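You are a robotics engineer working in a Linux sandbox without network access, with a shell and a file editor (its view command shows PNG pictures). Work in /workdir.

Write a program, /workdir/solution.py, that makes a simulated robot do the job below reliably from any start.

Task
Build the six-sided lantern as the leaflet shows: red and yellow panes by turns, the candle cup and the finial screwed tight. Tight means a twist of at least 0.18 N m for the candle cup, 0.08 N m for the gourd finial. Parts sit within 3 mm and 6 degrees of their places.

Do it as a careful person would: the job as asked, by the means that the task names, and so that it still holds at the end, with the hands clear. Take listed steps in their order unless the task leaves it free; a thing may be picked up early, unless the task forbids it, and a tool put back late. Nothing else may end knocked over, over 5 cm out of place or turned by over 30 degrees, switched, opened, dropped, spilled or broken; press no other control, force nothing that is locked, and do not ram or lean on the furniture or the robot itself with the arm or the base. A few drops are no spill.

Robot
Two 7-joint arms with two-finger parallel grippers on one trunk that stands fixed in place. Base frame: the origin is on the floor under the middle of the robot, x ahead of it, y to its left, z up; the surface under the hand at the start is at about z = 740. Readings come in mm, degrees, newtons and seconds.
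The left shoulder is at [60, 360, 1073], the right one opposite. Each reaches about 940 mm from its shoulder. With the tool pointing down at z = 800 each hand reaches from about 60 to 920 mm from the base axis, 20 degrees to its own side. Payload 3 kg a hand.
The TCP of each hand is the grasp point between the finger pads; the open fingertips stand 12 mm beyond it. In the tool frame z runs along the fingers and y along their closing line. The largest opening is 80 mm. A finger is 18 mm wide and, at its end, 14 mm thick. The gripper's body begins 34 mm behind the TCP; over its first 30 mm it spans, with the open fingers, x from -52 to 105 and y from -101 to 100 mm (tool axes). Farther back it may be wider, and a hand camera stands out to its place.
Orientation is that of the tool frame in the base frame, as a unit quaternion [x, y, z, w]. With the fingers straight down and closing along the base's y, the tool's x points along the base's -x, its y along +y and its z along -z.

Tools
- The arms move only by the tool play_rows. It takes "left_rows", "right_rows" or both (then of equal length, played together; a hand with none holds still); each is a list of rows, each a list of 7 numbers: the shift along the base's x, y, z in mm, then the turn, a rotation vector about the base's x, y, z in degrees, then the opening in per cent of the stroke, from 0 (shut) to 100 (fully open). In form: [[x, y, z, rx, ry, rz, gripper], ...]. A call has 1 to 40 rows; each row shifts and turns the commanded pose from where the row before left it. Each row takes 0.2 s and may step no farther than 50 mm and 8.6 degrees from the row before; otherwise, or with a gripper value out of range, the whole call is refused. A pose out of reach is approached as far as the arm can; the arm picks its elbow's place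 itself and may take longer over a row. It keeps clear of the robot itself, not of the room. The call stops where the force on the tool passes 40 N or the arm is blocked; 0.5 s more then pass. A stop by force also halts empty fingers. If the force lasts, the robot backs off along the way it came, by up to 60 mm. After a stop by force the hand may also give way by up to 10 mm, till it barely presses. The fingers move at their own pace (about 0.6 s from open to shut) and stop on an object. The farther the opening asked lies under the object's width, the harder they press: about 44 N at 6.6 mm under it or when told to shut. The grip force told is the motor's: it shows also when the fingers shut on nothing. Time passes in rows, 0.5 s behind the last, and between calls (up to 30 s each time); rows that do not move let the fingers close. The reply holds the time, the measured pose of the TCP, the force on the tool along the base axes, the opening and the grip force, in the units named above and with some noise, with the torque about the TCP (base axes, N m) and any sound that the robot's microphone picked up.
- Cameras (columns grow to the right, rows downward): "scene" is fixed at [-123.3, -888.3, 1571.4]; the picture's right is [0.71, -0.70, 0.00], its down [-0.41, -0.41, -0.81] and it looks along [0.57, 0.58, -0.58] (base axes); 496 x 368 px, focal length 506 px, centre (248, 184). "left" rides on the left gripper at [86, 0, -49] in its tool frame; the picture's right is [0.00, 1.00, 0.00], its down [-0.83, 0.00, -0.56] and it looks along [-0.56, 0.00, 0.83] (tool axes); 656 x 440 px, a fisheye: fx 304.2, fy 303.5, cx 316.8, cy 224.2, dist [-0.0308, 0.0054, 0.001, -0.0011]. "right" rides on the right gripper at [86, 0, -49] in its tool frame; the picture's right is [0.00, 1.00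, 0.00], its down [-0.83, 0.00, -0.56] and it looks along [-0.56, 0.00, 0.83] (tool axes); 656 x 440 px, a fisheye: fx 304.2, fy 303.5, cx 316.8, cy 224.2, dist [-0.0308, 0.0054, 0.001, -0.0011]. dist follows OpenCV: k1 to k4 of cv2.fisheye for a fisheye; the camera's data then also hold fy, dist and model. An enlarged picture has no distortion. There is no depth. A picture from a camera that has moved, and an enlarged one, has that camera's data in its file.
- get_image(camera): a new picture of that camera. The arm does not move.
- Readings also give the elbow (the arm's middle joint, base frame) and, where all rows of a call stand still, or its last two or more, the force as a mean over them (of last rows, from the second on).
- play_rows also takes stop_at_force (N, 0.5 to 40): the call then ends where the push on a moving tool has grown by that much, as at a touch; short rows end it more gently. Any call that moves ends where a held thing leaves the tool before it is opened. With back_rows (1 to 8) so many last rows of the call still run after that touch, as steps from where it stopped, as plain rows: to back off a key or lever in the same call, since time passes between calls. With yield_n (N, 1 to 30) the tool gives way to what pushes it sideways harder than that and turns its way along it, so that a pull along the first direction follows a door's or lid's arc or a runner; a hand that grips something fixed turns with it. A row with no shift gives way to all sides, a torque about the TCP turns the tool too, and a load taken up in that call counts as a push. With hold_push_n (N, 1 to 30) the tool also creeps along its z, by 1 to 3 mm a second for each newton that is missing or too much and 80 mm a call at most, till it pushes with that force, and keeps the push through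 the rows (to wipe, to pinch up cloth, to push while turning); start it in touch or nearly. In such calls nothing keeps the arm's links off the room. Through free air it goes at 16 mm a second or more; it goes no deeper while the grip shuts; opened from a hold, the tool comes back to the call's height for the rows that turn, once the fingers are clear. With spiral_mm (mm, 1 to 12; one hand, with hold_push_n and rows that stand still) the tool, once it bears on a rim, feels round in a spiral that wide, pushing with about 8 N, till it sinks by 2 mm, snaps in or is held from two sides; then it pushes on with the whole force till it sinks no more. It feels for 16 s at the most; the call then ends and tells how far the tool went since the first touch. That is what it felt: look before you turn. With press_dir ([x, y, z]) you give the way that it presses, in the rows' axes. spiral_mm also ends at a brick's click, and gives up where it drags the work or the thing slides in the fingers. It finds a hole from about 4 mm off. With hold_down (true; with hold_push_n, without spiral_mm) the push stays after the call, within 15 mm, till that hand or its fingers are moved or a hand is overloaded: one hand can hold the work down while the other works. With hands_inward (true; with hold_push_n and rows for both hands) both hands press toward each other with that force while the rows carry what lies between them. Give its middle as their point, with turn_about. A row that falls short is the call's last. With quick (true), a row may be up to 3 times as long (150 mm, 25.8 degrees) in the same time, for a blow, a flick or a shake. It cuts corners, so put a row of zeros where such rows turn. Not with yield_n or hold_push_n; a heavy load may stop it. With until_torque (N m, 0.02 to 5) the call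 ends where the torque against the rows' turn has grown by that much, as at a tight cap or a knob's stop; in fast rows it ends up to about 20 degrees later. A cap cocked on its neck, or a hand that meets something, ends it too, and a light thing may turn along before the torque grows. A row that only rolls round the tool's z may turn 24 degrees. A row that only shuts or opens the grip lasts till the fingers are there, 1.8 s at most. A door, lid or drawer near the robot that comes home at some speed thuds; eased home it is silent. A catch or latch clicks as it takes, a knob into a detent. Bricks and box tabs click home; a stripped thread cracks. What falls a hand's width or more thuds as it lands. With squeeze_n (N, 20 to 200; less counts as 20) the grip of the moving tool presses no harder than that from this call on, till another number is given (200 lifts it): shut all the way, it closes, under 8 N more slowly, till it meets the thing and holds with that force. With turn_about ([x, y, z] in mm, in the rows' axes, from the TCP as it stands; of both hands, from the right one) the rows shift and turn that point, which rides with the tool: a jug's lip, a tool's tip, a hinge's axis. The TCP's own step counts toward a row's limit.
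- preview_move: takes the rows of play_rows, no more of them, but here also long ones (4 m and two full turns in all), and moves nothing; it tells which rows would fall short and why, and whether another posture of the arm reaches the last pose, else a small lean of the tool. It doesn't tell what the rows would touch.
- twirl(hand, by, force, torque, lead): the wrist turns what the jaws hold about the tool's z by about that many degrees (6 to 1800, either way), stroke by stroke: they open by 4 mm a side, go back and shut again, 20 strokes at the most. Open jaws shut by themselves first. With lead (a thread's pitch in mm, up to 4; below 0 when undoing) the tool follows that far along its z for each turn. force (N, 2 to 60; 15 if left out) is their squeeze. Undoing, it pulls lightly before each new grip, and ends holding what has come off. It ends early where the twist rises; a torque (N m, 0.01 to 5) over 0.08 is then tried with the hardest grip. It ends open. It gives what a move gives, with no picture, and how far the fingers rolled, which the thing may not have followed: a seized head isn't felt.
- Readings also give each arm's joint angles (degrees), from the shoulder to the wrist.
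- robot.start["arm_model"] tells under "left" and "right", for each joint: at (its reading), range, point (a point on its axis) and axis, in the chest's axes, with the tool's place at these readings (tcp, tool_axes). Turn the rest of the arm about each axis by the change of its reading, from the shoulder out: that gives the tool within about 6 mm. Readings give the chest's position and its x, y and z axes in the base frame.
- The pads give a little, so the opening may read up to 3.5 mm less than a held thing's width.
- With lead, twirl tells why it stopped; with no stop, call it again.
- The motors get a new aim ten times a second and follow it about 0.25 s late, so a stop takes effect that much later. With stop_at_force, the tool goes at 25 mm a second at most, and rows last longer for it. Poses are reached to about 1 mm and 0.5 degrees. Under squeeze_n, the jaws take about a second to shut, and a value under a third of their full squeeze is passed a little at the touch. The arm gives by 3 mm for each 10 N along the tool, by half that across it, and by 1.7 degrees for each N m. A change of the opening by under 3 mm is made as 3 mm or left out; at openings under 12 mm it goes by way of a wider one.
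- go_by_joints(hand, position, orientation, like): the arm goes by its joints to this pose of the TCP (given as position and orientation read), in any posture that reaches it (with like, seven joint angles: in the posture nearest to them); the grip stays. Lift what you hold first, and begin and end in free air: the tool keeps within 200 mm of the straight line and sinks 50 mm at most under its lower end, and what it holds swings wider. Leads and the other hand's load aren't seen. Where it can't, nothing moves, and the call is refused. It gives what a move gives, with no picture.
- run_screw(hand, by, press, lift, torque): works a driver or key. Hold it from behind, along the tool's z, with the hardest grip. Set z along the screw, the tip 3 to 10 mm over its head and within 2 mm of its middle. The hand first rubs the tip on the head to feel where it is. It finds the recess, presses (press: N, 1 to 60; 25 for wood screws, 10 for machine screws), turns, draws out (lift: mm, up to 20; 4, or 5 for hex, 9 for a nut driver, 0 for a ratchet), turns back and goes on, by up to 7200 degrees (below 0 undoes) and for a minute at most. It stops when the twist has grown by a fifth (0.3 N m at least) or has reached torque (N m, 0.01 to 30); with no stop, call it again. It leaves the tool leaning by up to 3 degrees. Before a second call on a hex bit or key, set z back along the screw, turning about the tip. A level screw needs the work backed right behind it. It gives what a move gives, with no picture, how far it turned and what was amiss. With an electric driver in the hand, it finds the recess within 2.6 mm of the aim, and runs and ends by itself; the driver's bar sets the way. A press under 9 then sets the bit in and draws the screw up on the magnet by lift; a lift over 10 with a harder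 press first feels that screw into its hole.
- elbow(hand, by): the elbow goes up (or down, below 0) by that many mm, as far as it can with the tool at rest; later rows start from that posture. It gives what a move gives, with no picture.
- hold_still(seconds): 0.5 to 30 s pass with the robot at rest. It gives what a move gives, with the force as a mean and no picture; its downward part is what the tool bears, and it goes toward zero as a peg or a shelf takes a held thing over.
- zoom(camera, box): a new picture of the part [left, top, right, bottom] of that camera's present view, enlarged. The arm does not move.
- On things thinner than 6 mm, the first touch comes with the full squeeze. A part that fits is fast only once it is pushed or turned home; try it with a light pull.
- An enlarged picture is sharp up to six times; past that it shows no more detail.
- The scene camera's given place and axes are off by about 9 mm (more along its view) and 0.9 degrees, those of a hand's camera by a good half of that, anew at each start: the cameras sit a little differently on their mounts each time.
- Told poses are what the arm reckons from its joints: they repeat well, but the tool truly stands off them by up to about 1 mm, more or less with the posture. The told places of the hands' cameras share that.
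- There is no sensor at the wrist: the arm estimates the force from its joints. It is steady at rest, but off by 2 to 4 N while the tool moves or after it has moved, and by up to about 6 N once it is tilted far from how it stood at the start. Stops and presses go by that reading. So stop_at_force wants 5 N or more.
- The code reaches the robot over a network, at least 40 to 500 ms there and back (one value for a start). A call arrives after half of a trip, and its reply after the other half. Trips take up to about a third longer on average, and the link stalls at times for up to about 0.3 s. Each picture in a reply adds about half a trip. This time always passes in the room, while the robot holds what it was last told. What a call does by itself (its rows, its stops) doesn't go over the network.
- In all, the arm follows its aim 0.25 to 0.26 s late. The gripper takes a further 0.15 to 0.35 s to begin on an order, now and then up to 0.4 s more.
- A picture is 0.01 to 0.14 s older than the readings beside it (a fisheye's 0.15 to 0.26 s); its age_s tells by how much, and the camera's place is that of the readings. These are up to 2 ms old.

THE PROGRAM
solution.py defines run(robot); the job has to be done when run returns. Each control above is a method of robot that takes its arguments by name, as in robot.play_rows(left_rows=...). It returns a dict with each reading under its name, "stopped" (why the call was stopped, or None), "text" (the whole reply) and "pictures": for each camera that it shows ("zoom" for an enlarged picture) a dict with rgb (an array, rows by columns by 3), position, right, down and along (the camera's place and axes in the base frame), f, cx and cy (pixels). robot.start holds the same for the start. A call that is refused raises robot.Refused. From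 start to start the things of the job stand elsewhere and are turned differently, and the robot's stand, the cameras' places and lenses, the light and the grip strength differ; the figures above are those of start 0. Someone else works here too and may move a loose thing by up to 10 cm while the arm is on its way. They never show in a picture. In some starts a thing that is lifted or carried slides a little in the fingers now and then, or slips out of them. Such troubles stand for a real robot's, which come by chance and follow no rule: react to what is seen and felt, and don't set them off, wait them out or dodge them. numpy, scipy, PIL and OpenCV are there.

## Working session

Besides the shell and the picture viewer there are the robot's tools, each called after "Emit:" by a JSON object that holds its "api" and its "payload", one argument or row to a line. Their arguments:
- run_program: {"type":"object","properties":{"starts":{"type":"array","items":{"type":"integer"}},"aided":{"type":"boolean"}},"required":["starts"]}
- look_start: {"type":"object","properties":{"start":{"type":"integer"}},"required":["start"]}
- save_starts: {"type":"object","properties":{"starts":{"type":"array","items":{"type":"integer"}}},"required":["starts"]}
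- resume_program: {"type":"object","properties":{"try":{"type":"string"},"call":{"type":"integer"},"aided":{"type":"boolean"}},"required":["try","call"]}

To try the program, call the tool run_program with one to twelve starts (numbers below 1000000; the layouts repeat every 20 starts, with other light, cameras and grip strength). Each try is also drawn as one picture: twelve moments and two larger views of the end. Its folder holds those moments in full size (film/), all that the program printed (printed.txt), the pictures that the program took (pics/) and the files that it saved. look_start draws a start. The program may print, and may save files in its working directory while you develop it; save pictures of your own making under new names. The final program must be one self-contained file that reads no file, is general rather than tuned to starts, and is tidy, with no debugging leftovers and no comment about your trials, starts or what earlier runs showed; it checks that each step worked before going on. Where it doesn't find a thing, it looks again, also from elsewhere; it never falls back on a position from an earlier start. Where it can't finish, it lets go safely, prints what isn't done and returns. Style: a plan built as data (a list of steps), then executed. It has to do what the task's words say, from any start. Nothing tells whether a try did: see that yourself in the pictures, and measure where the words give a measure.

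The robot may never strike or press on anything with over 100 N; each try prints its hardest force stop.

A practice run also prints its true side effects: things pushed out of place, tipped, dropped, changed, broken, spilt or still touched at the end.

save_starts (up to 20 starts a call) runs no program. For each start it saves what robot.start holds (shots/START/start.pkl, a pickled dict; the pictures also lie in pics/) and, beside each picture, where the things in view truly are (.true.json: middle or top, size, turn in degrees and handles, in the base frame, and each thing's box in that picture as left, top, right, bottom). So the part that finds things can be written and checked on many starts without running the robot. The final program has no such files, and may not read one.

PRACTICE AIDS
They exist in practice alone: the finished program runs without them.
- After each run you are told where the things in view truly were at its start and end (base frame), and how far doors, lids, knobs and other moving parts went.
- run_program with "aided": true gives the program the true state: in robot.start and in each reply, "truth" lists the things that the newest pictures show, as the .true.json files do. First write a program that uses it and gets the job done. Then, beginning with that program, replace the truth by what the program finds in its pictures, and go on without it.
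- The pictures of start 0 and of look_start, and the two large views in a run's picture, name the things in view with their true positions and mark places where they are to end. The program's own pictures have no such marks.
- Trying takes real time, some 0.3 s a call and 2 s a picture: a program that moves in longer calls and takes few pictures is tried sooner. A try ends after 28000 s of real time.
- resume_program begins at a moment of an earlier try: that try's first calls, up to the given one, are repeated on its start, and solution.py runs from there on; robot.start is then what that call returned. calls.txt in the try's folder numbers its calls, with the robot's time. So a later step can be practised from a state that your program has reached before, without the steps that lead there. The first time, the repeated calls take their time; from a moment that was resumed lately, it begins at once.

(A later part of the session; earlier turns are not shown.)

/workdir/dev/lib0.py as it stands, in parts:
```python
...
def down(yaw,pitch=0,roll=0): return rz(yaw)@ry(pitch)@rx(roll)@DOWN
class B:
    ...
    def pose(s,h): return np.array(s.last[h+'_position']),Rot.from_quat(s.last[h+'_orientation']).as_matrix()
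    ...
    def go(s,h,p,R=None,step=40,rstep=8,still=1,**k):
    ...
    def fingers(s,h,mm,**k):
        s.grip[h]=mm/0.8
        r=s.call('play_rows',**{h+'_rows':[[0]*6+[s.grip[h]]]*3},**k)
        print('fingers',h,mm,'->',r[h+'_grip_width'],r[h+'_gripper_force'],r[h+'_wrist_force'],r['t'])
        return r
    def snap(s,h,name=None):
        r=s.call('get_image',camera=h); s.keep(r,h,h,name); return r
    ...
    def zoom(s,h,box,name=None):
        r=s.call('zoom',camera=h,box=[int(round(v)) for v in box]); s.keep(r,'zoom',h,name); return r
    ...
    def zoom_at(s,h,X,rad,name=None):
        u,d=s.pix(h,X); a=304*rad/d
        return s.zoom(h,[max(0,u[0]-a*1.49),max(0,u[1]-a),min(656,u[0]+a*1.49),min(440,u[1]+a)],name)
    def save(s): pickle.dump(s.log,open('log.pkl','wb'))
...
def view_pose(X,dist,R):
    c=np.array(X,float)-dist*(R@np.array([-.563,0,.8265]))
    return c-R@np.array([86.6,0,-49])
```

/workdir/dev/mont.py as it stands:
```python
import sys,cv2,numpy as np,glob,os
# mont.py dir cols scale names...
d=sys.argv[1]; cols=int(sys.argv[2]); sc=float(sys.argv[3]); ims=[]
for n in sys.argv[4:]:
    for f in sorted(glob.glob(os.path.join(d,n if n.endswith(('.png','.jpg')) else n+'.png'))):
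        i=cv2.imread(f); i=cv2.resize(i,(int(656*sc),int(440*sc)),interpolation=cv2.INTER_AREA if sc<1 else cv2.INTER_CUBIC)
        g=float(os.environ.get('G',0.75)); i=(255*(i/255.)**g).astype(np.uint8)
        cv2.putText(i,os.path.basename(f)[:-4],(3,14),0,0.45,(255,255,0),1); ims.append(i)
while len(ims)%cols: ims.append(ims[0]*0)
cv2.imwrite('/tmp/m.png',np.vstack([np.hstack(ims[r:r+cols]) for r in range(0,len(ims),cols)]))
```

View /tmp/m.png

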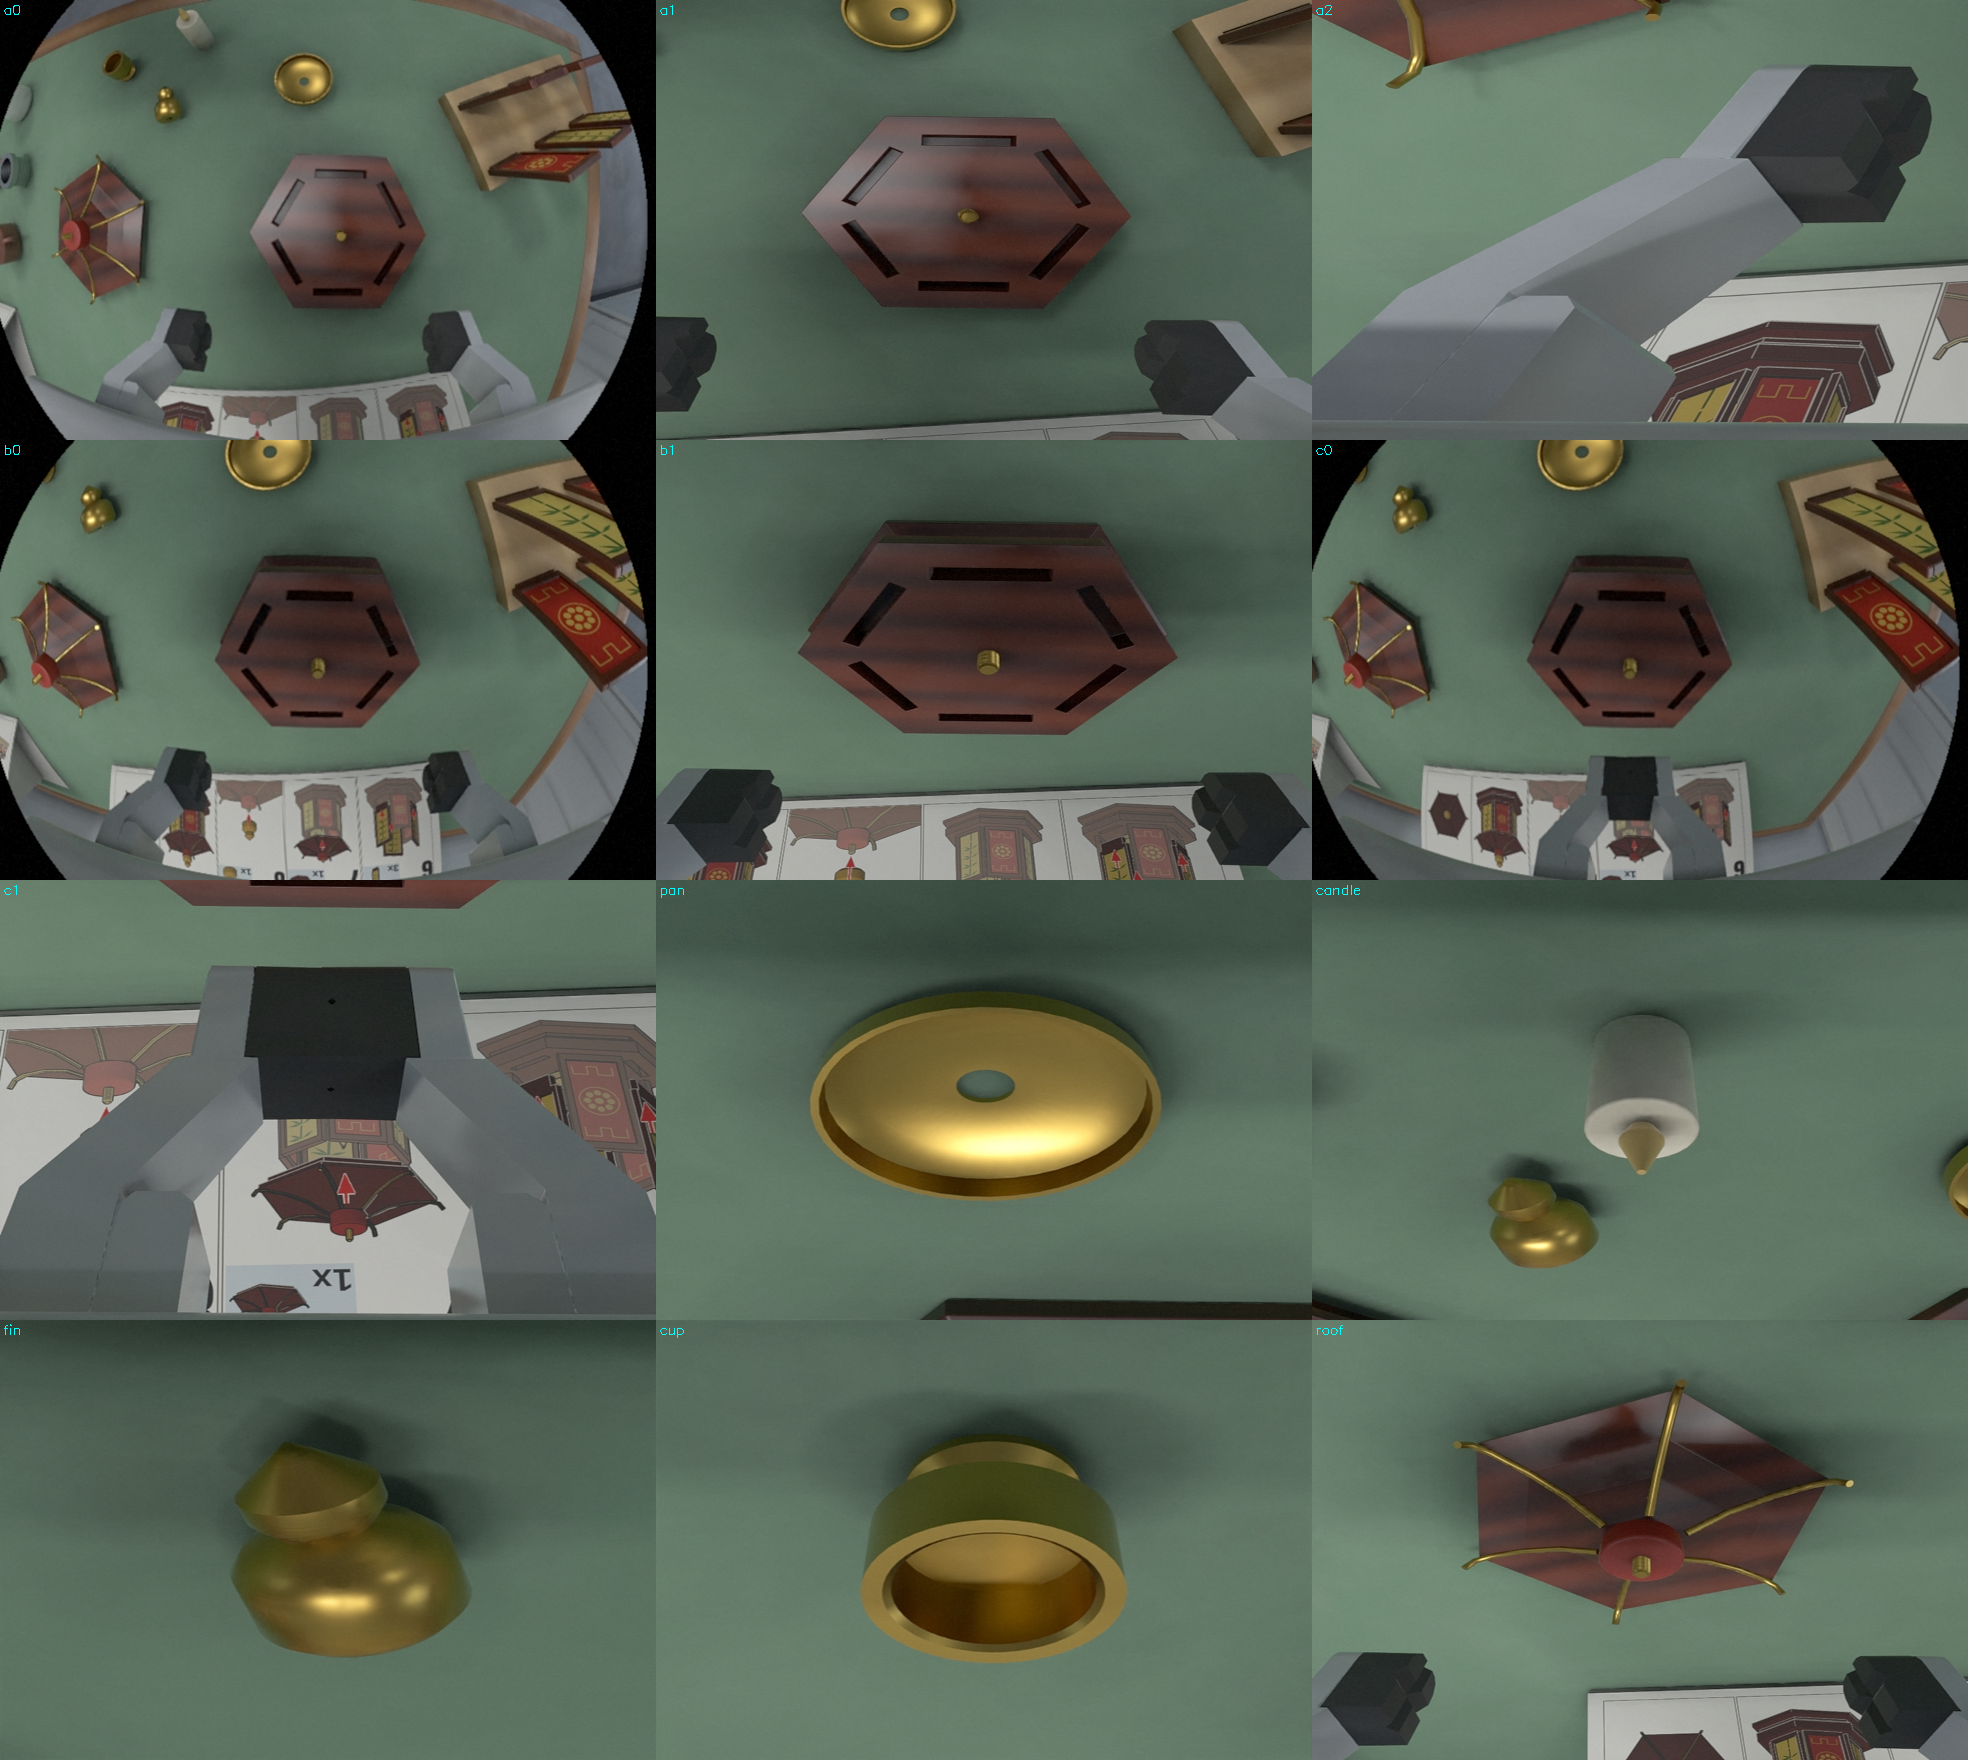

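```bash
cd /workdir; python3 - <<'E'
s=open('dev/lib0.py').read()
s=s.replace("return s.zoom(h,[max(0,u[0]-a*1.49),max(0,u[1]-a),min(656,u[0]+a*1.49),min(440,u[1]+a)],name)","return s.zoom(h,[max(0,u[0]-a),max(0,u[1]-a),min(656,u[0]+a),min(440,u[1]+a)],name)")
open('dev/lib0.py','w').write(s)
s=open('dev/mont.py').read()
s=s.replace("i=cv2.resize(i,(int(656*sc),int(440*sc)),interpolation=cv2.INTER_AREA if sc<1 else cv2.INTER_CUBIC)","k=656*sc/i.shape[1]; i=cv2.resize(i,(int(656*sc),int(i.shape[0]*k)),interpolation=cv2.INTER_AREA if k<1 else cv2.INTER_CUBIC)")
s=s.replace("while len(ims)%cols","H=max(i.shape[0] for i in ims); ims=[np.pad(i,((0,H-i.shape[0]),(0,0),(0,0))) for i in ims]\nwhile len(ims)%cols")
open('dev/mont.py','w').write(s)
E
cat dev/lib0.py > solution.py; cat >> solution.py <<'E'
def run(robot):
    b=B(robot)
    base=np.array([627,46,774.])
    b.go('left',[400,500,1100],down(0))
    for i,(yaw,pitch,d) in enumerate([(0,0,200),(60,0,200),(120,0,230),(60,20,200),(30,-25,220),(-30,0,160),(-70,0,260)]):
        R=down(yaw,pitch)
        b.go('right',view_pose(base,d,R),R,still=2)
        b.zoom_at('right',base,80,f'baseR{i}')
    b.go('right',[450,-250,1050],down(0))
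    for i,(yaw,pitch,d) in enumerate([(0,0,260),(-60,0,260),(-120,0,260),(-60,20,240),(-30,-25,300),(30,0,220),(70,0,220)]):
        R=down(yaw,pitch)
        b.go('left',view_pose(base,d,R),R,still=2)
        b.zoom_at('left',base,80,f'baseL{i}')
    b.go('left',[500,230,1050],down(0))
    S=np.array([500,-40,960.])
    RL=down(-90,-56)
    b.go('left',view_pose(S,260,RL),RL,still=2)
    for nm,X,gz,w,rad,dz in [('pan',[489,15,746],754,66,32,-8),('candle',[435,-90,775],790,45,42,-15),('cup',[454,-185,757],768,50,25,-11),('fin',[504,-118,753],754,50,25,0),('roof',[632,-210,772],790,50,85,-20)]:
        b.go('right',[X[0],X[1]-100,900],down(0))
        b.fingers('right',w)
        b.go('right',[X[0],X[1],860],down(0))
        b.go('right',[X[0],X[1],gz],down(0),step=25,still=2)
        b.zoom_at('right',X,rad,nm+'_pre')
        b.fingers('right',0,squeeze_n=30)
        b.go('right',[X[0],X[1],880],down(0),still=2)
        b.zoom_at('right',b.pose('right')[0]+[0,0,dz],rad,nm+'_in')
        b.go('right',S-[0,0,dz],down(0),still=2)
        b.zoom_at('left',S,max(rad,45),nm+'_side')
        b.go('right',S-[0,20,0],down(0,0,70),still=2)
        b.zoom_at('left',S,max(rad,45),nm+'_under')
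        if nm=='roof':
            b.go('right',S-[0,20,0],down(0,0,35),still=2)
            b.zoom_at('left',S,max(rad,45),nm+'_under2')
        b.go('right',[X[0],X[1],880],down(0))
        b.go('right',[X[0],X[1],gz+0.5],down(0),step=25,still=2)
        b.fingers('right',w)
        b.go('right',[X[0],X[1],880],down(0))
    b.go('right',[450,-250,1050],down(0))
    b.go('left',[450,230,1000],down(0))
    b.fingers('left',30)
    n=np.array([np.cos(np.radians(27)),np.sin(np.radians(27)),0])
    X=np.array([505,181,806.])
    for i,(yaw,d) in enumerate([(27,220),(-18,220),(-63,220)]):
        R=down(yaw); b.go('left',view_pose(X+[0,0,20],d,R),R,still=2); b.zoom_at('left',X,75,f'pane{i}')
    R=down(-63)
    G=X-6*n+[0,0,52]
    b.go('left',G+[0,0,50],R); b.fingers('left',50); b.go('left',G,R,step=20,still=2)
    b.snap('left','pane_pre0')
    b.fingers('left',0,squeeze_n=30)
    b.snap('left','pane_pre1')
    b.go('left',G+[0,0,130],R,step=20,still=2)
    b.snap('left','pane_in0')
    b.zoom_at('left',G+[0,0,130-20],60,'pane_in')
    S=np.array([500,40,960.]); RR=down(90,-56)
    b.go('right',view_pose(S,260,RR),RR,still=2)
    b.go('left',S+[0,0,52],down(0),still=2); b.zoom_at('right',S,70,'pane_side');b.zoom_at('right',S-[0,0,45],40,'pane_side1')
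    b.go('left',S+[0,0,52],down(-50),still=2); b.zoom_at('right',S,70,'pane_side2')
    b.go('left',S+[0,0,52],down(-90),still=2); b.zoom_at('right',S,70,'pane_side3');b.zoom_at('right',S-[0,0,45],40,'pane_side4')
    b.save()
E
```

```text
(no output)
```

Emit:
{"api": "run_program", "payload": {
  "starts": [10]
}}

```text
start 10: the program ran to its end; ended at 252 s after 141 calls; force stops 0; side effects: none; picture: runs/004_start10/film.png
truly, at the start (base frame, mm): lantern base middle [627.0, 46.0, 763.0], turned -90.0 degrees; drip pan middle [489.0, 15.0, 746.0], turned -96.0 degrees; battery candle middle [435.0, -90.0, 775.0], turned -126.0 degrees; red lantern pane middle [439.0, 309.0, 806.0], turned -63.0 degrees; yellow lantern pane middle [498.0, 340.0, 806.0], turned -63.0 degrees; red lantern pane middle [472.0, 245.0, 806.0], turned -63.0 degrees; yellow lantern pane middle [531.0, 276.0, 806.0], turned -63.0 degrees; red lantern pane middle [564.0, 212.0, 806.0], turned -63.0 degrees; yellow lantern pane middle [505.0, 181.0, 806.0], turned -63.0 degrees; lantern roof middle [632.0, -210.0, 772.0], turned -68.0 degrees; candle cup middle [454.0, -185.0, 757.0], turned -84.0 degrees; gourd finial middle [504.0, -118.0, 753.0], turned -174.0 degrees; panel holder middle [496.0, 258.0, 750.0], turned -63.0 degrees; steel infuser middle [553.0, -380.0, 759.0], turned -90.0 degrees; small pitcher middle [448.0, -410.0, 771.0], turned -110.0 degrees; leaflet middle [895.0, -21.0, 873.0], turned -84.0 degrees
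truly, at the end (base frame, mm): lantern base middle [627.0, 46.0, 763.0], turned -90.0 degrees; drip pan middle [488.0, 14.0, 746.0], turned -97.0 degrees; battery candle middle [435.0, -90.0, 775.0], turned -126.0 degrees; red lantern pane middle [439.0, 310.0, 806.0], turned -63.0 degrees; yellow lantern pane middle [498.0, 340.0, 806.0], turned -63.0 degrees; red lantern pane middle [472.0, 245.0, 806.0], turned -63.0 degrees; yellow lantern pane middle [531.0, 276.0, 806.0], turned -63.0 degrees; red lantern pane middle [564.0, 212.0, 806.0], turned -63.0 degrees; yellow lantern pane middle [527.0, -20.0, 751.0], turned 6.0 degrees; lantern roof middle [632.0, -209.0, 772.0], turned -68.0 degrees; candle cup middle [454.0, -186.0, 757.0], turned -84.0 degrees; gourd finial middle [499.0, -124.0, 751.0], turned -126.0 degrees; panel holder middle [496.0, 258.0, 750.0], turned -63.0 degrees; steel infuser middle [553.0, -380.0, 759.0], turned -90.0 degrees; small pitcher middle [448.0, -410.0, 771.0], turned -110.0 degrees; small clay pot middle [653.0, -419.0, 765.0], turned -78.0 degrees
w 29.0 stop None
go right t=196.5 to [500. -60. 960.] err [ 0.6 -0.1 -0.3] [0.28 0.11 0.03] F [1.3, 0.8, -0.9] T [-0.1, -0.1, -0.11] w 29.0 stop None
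go right t=199.5 to [ 632 -210  880] err [-0.6 -0.7 -0.1] [-0.11 -0.46  0.  ] F [1.0, -1.5, -0.6] T [0.24, 0.03, -0.12] w 29.0 stop None
go right t=201.6 to [ 632.  -210.   790.5] err [0.5 0.7 0.2] [0.23 0.34 0.  ] F [0.7, 0.0, -1.4] T [0.06, -0.02, -0.06] w 29.0 stop None
fingers right 50 -> 50.2 0.1 [0.5, -0.7, 0.6] 203.5
go right t=205.2 to [ 632 -210  880] err [-0.3  0.6  0. ] [-0.11  0.34  0.  ] F [2.0, -2.9, 1.9] T [0.41, 0.13, -0.12] w 50.2 stop None
go right t=208.8 to [ 450 -250 1050] err [0.2 0.3 0.3] [ 0.11 -0.34  0.11] F [2.4, -1.8, 2.1] T [0.23, 0.17, -0.06] w 50.2 stop None
go left t=212.5 to [ 450  230 1000] err [ 0.  -0.3 -0.8] [-0.11 -0.11  0.34] F [1.1, 0.5, 1.1] T [0.12, 0.06, -0.08] w 80.0 stop None
fingers left 30 -> 30.2 0.1 [1.2, 0.6, 1.2] 214.5
go left t=216.6 to [471.8 164.1 958.8] err [0.5 0.  0.3] [ 0.2   0.16 -0.07] F [0.8, 0.2, 1.0] T [0.17, 0.08, -0.04] w 30.2 stop None
go left t=219.7 to [469.6 192.5 958.8] err [-0.1 -0.2  0.3] [-0.47 -0.04  0.17] F [1.7, -2.3, 1.3] T [0.44, 0.17, -0.06] w 30.2 stop None
go left t=222.8 to [488.1 214.2 958.8] err [-0.1 -0.4  0.1] [ 0.61 -0.1  -0.09] F [0.8, -0.8, 1.6] T [0.25, 0.16, -0.04] w 30.2 stop None
go left t=224.9 to [499.7 178.3 908. ] err [-0.4  0.2  0. ] [-0.08 -0.35 -0.09] F [-0.5, 1.8, 1.3] T [-0.02, -0.03, -0.02] w 30.2 stop None
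fingers left 50 -> 50.2 0.0 [0.5, 0.7, 1.5] 226.8
go left t=228.7 to [499.7 178.3 858. ] err [0.1 0.4 0.4] [-0.31 -0.08 -0.03] F [1.7, -1.5, 1.2] T [0.44, 0.14, -0.08] w 50.2 stop None
fingers left 0 -> 6.1 32.7 [1.5, -1.6, 0.5] 231.4
go left t=234.7 to [499.7 178.3 988. ] err [ 0.6  0.4 -0.2] [ 0.04 -0.16  0.07] F [2.1, 0.6, 1.2] T [0.18, 0.27, -0.09] w 6.1 stop None
go right t=240.6 to [ 500.  -131.  1003.2] err [-0.8 -0.7 -0.2] [-0.08 -0.03 -0.11] F [1.3, -0.6, 0.8] T [-0.11, -0.12, -0.21] w 50.2 stop None
go left t=243.0 to [ 500.   40. 1012.] err [-0.2  0.3 -0.4] [ 0.34 -0.23  0.  ] F [1.5, 1.1, 1.1] T [0.08, 0.2, -0.18] w 0.0 stop stopped in row 9 (left hand): the held thing left the tool; the commanded pose is now the measured one
go left t=247.0 to [ 500.   40. 1012.] err [-0.1  0.6  0.3] [ 0.16 -0.2   0.1 ] F [1.2, 2.0, -0.6] T [0.03, 0.21, -0.11] w 0.0 stop None
go left t=250.2 to [ 500.   40. 1012.] err [-0.1 -0.4 -0.2] [-0.    0.49 -0.16] F [2.9, 0.5, 1.7] T [0.11, 0.27, -0.14] w 0.0 stop None
```

```bash
cd /workdir; grep -n fingers runs/004_start10/printed.txt | cut -c1-100; grep -v "stop None" runs/004_start10/printed.txt | grep go;  python3 dev/mont.py runs/004_start10 4 0.7 'pan_*' 'candle_*' 'cup_*' 'fin_*'
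```

```text
20:fingers right 66 -> 66.1 0.1 [2.3, -1.5, -0.4] 65.9
23:fingers right 0 -> 50.8 33.0 [0.3, -2.3, 1.2] 72.4
29:fingers right 66 -> 65.8 0.0 [-0.4, -1.2, 0.8] 88.7
32:fingers right 45 -> 44.7 0.0 [2.0, 1.1, -0.7] 94.9
35:fingers right 0 -> 20.9 32.8 [2.6, -1.4, 0.3] 101.0
41:fingers right 45 -> 44.9 0.1 [0.7, -1.0, 1.6] 116.9
44:fingers right 50 -> 49.9 0.1 [1.6, -0.7, 1.4] 122.4
47:fingers right 0 -> 29.6 32.7 [1.3, -2.5, -0.9] 128.8
53:fingers right 50 -> 50.5 0.1 [2.0, -0.4, 0.3] 145.1
56:fingers right 50 -> 50.5 0.0 [1.7, -0.2, -0.7] 149.8
59:fingers right 0 -> 27.0 32.7 [2.6, -1.3, 1.4] 156.7
65:fingers right 50 -> 49.9 0.0 [0.4, -0.7, 2.6] 172.9
68:fingers right 50 -> 49.9 0.0 [1.1, 0.4, 1.6] 178.7
71:fingers right 0 -> 29.0 32.8 [-0.1, -0.8, 2.2] 184.8
78:fingers right 50 -> 50.2 0.1 [0.5, -0.7, 0.6] 203.5
82:fingers left 30 -> 30.2 0.1 [1.2, 0.6, 1.2] 214.5
87:fingers left 50 -> 50.2 0.0 [0.5, 0.7, 1.5] 226.8
89:fingers left 0 -> 6.1 32.7 [1.5, -1.6, 0.5] 231.4
go left t=243.0 to [ 500.   40. 1012.] err [-0.2  0.3 -0.4] [ 0.34 -0.23  0.  ] F [1.5, 1.1, 1.1] T [0.08, 0.2, -0.18] w 0.0 stop stopped in row 9 (left hand): the held thing left the tool; the commanded pose is now the measured one
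```

View /tmp/m.png

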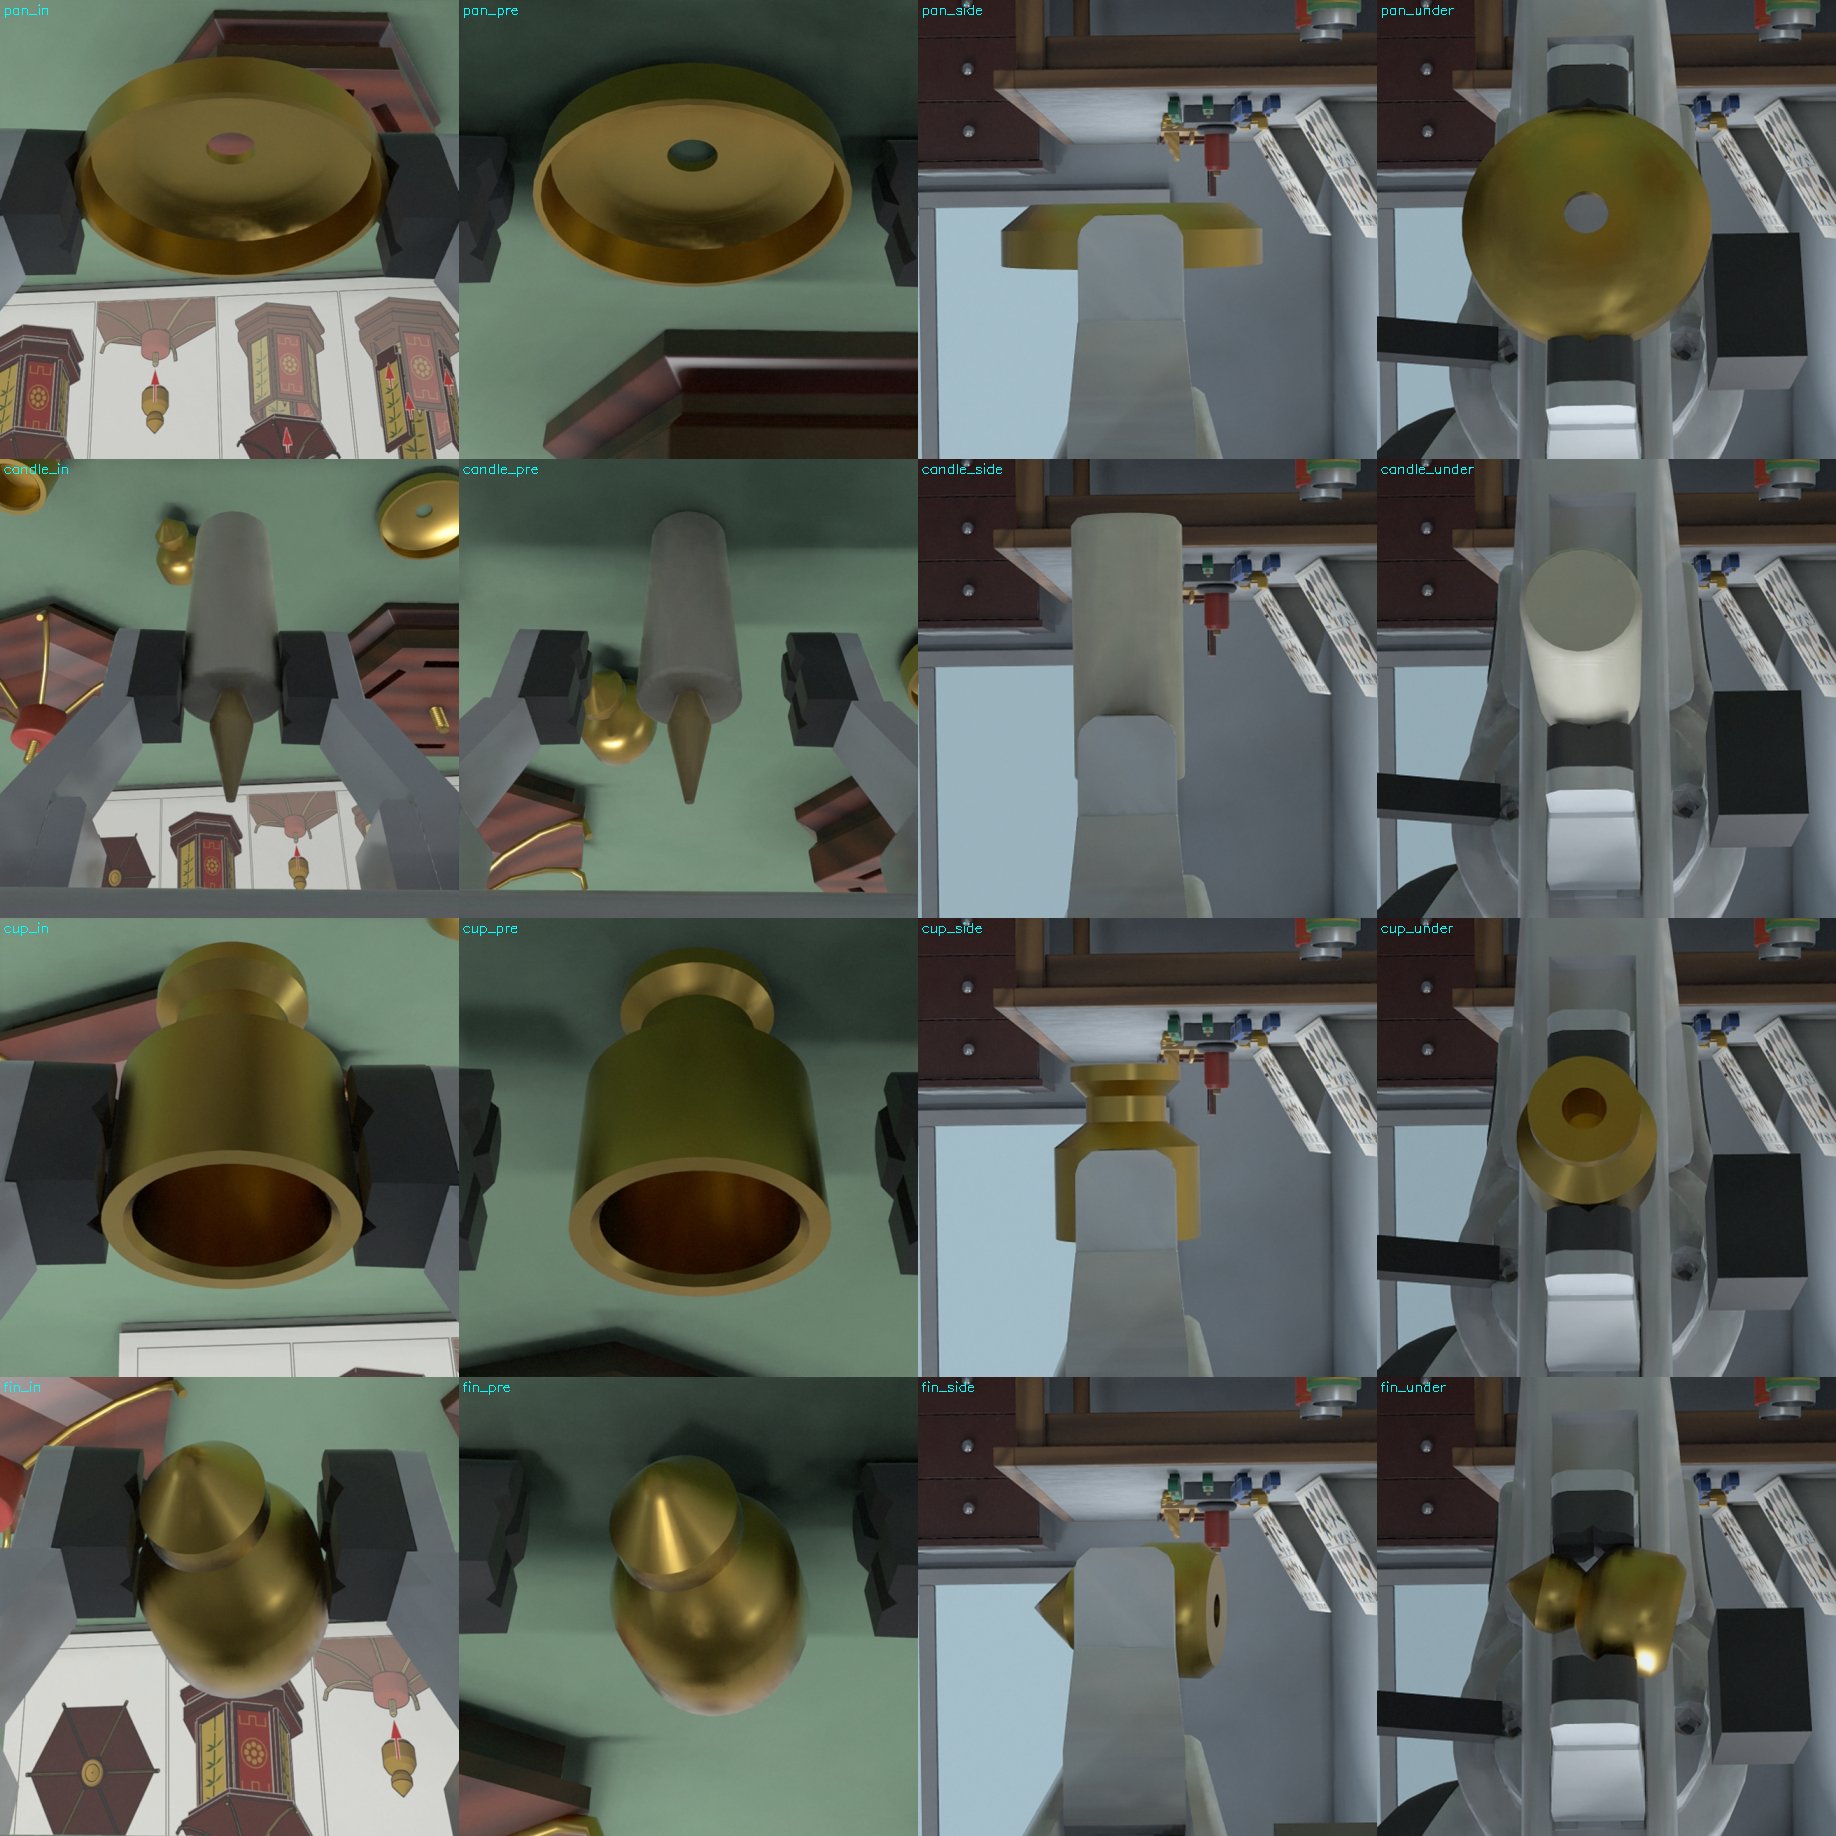

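```bash
cd /workdir; python3 dev/mont.py runs/004_start10 4 0.75 'roof_*' pane0 pane1 pane2 pane_pre0 pane_pre1 pane_in0 pane_in
```

```text
(no output)
```

View /tmp/m.png

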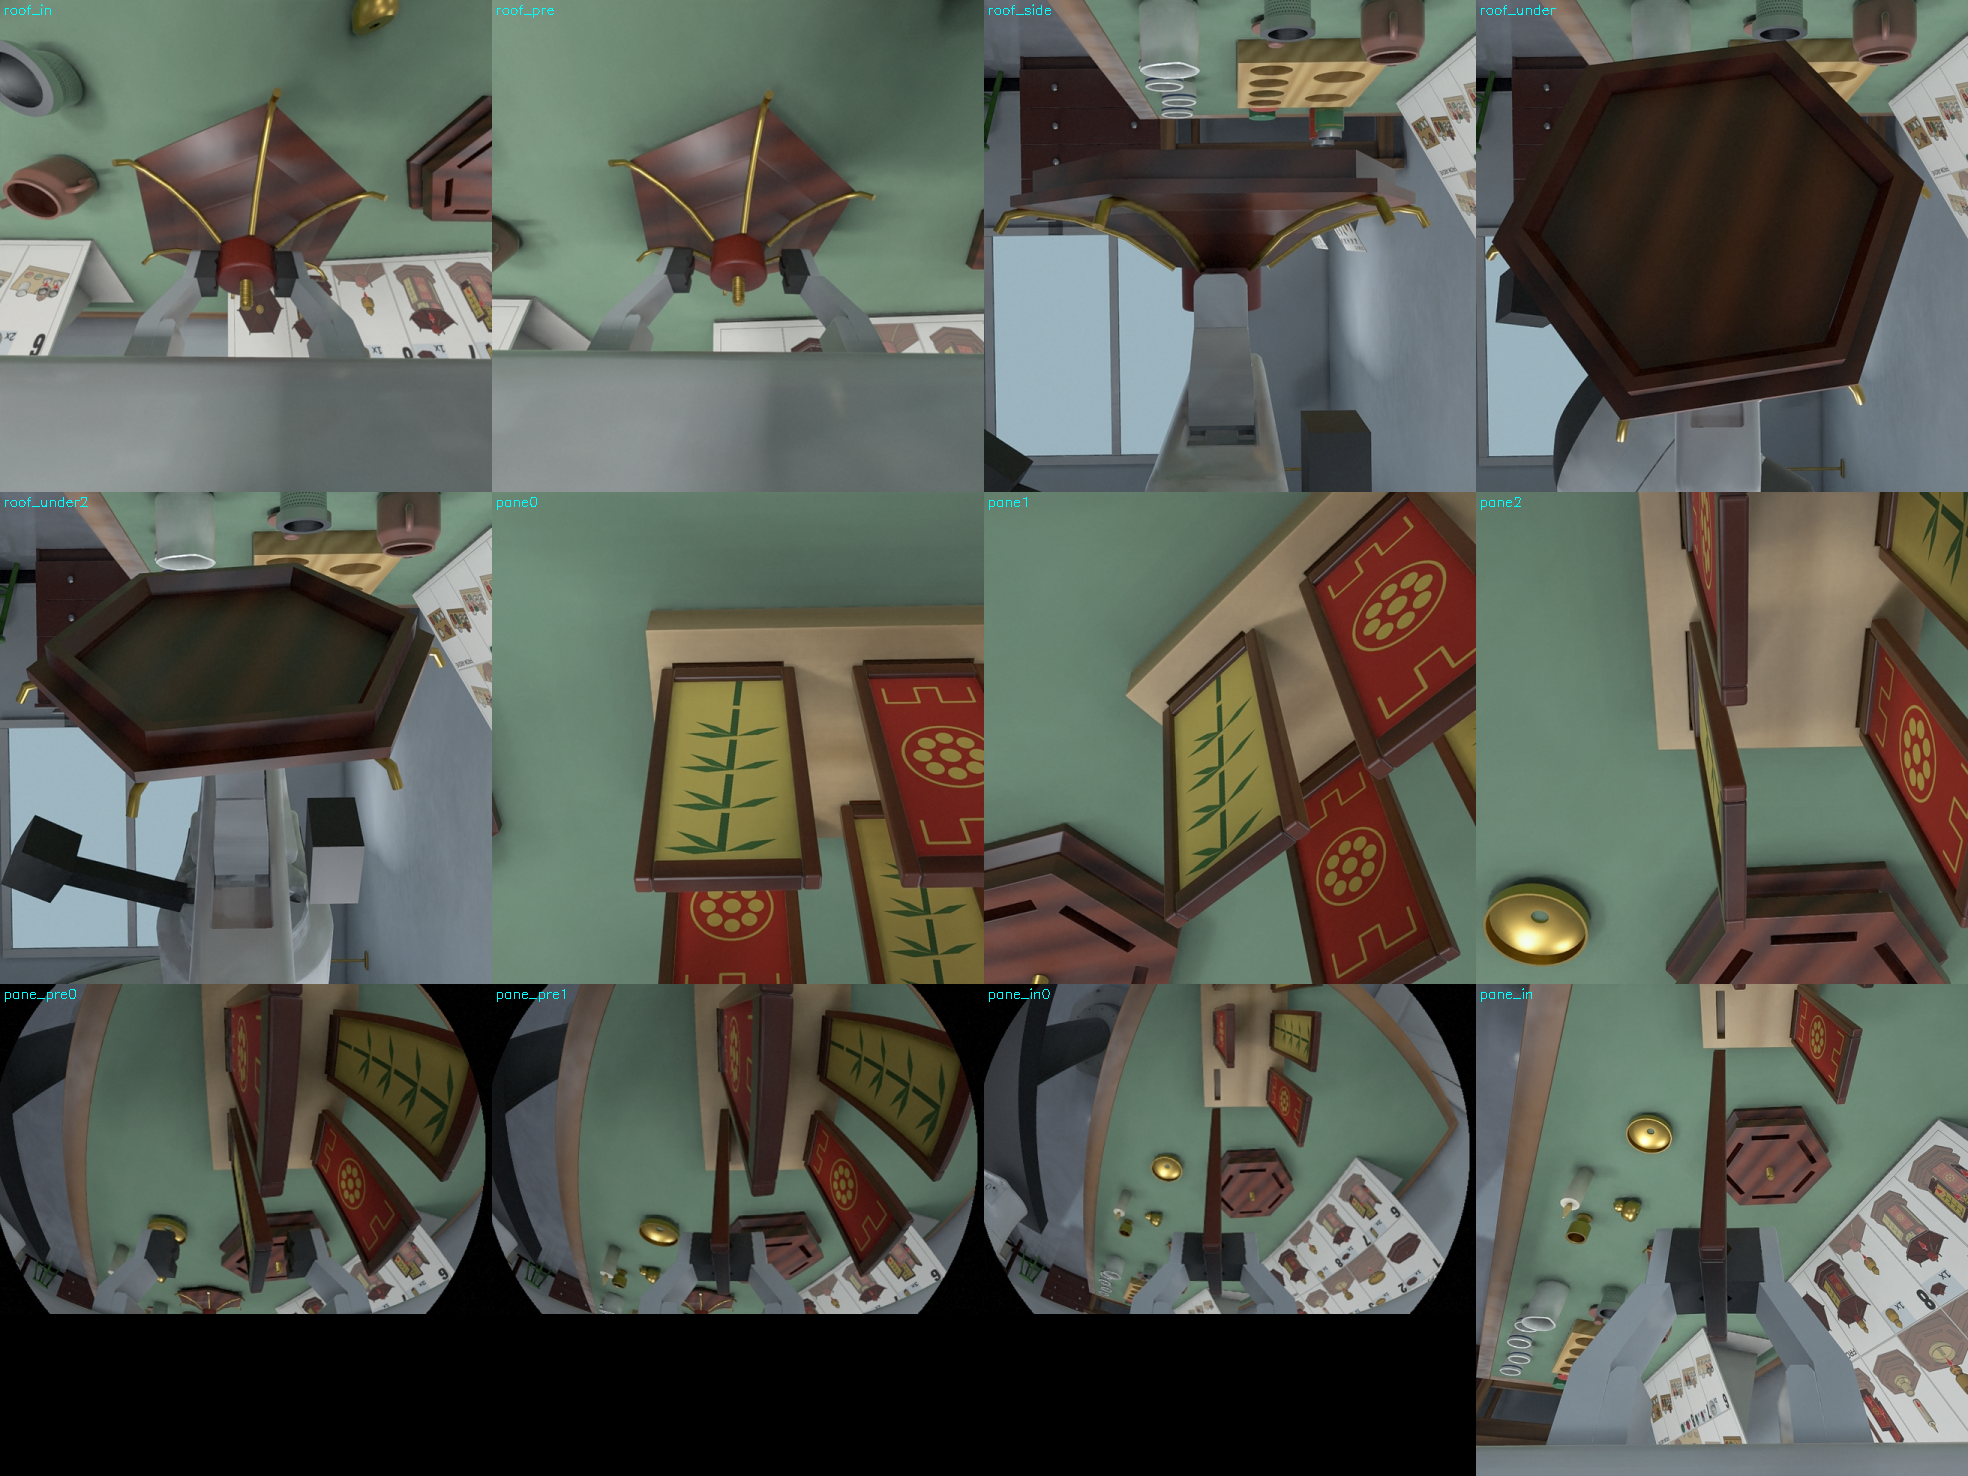

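```bash
cd /workdir; cat > /tmp/a.py <<'E'
import pickle,numpy as np,cv2
from scipy.spatial.transform import Rotation as Rot
np.set_printoptions(precision=4,suppress=True,linewidth=150)
L=pickle.load(open('runs/004_start10/log.pkl','rb'))
for h in ['right','left']:
    P=[];Q=[]
    for p in L:
        if p['hand']!=h: continue
        t,R=p['tool']; A=np.c_[p['right'],p['down'],p['along']]
        P.append(R.T@(p['position']-t)); Q.append(R.T@A)
    P=np.array(P); print(h,P.mean(0),P.std(0)); M=Rot.from_matrix(Q).mean(); print(M.as_matrix(), (Rot.from_matrix(Q)*M.inv()).as_rotvec(degrees=True).std(0))
D={p['name']:p for p in L}
def rect(p,z,c,half,s):
    g=np.arange(-half,half,1/s); X,Y=np.meshgrid(g,g); W=np.stack([c[0]-Y,c[1]-X,np.full_like(X,z)],-1)-p['position']
    d=W@p['along']; u=(W@p['right'])/d*p['f']+p['cx']; v=(W@p['down'])/d*p['f']+p['cy']
    return cv2.remap(p['rgb'][:,:,::-1],u.astype('f4'),v.astype('f4'),cv2.INTER_CUBIC)
ims=[rect(D[n],774,(627,46),90,4) for n in ['baseR0','baseR3','baseL1','baseL4']]
im=np.vstack([np.hstack(ims[:2]),np.hstack(ims[2:])]); cv2.imwrite('/tmp/m.png',(255*(im/255.)**.6).astype('u1'))
print([(p['name'],p['f'],p['rgb'].shape) for p in L[:14]])
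E
python3 /tmp/a.py
```

```text
right [ 85.5119  -0.2751 -48.533 ] [0.532  0.5055 0.1833]
[[ 0.0004 -0.8272 -0.5619]
 [ 1.      0.0004  0.0001]
 [ 0.0001 -0.5619  0.8272]] [0.0671 0.0453 0.0575]
left [ 85.6877   0.0372 -48.4096] [0.3604 0.493  0.2979]
[[ 0.0009 -0.8269 -0.5624]
 [ 1.      0.0013 -0.0003]
 [ 0.001  -0.5624  0.8269]] [0.0519 0.0295 0.0599]
[('baseR0', 721.2, (656, 656, 3)), ('baseR1', 716.6, (656, 656, 3)), ('baseR2', 854.6, (656, 656, 3)), ('baseR3', 723.6, (656, 656, 3)), ('baseR4', 811.7, (656, 656, 3)), ('baseR5', 532.9, (656, 656, 3)), ('baseR6', 986.7, (656, 656, 3)), ('baseL0', 990.1, (656, 656, 3)), ('baseL1', 990.1, (656, 656, 3)), ('baseL2', 990.1, (656, 656, 3)), ('baseL3', 901.4, (656, 656, 3)), ('baseL4', 1164.4, (656, 656, 3)), ('baseL5', 812.1, (656, 656, 3)), ('baseL6', 811.7, (656, 656, 3))]
```

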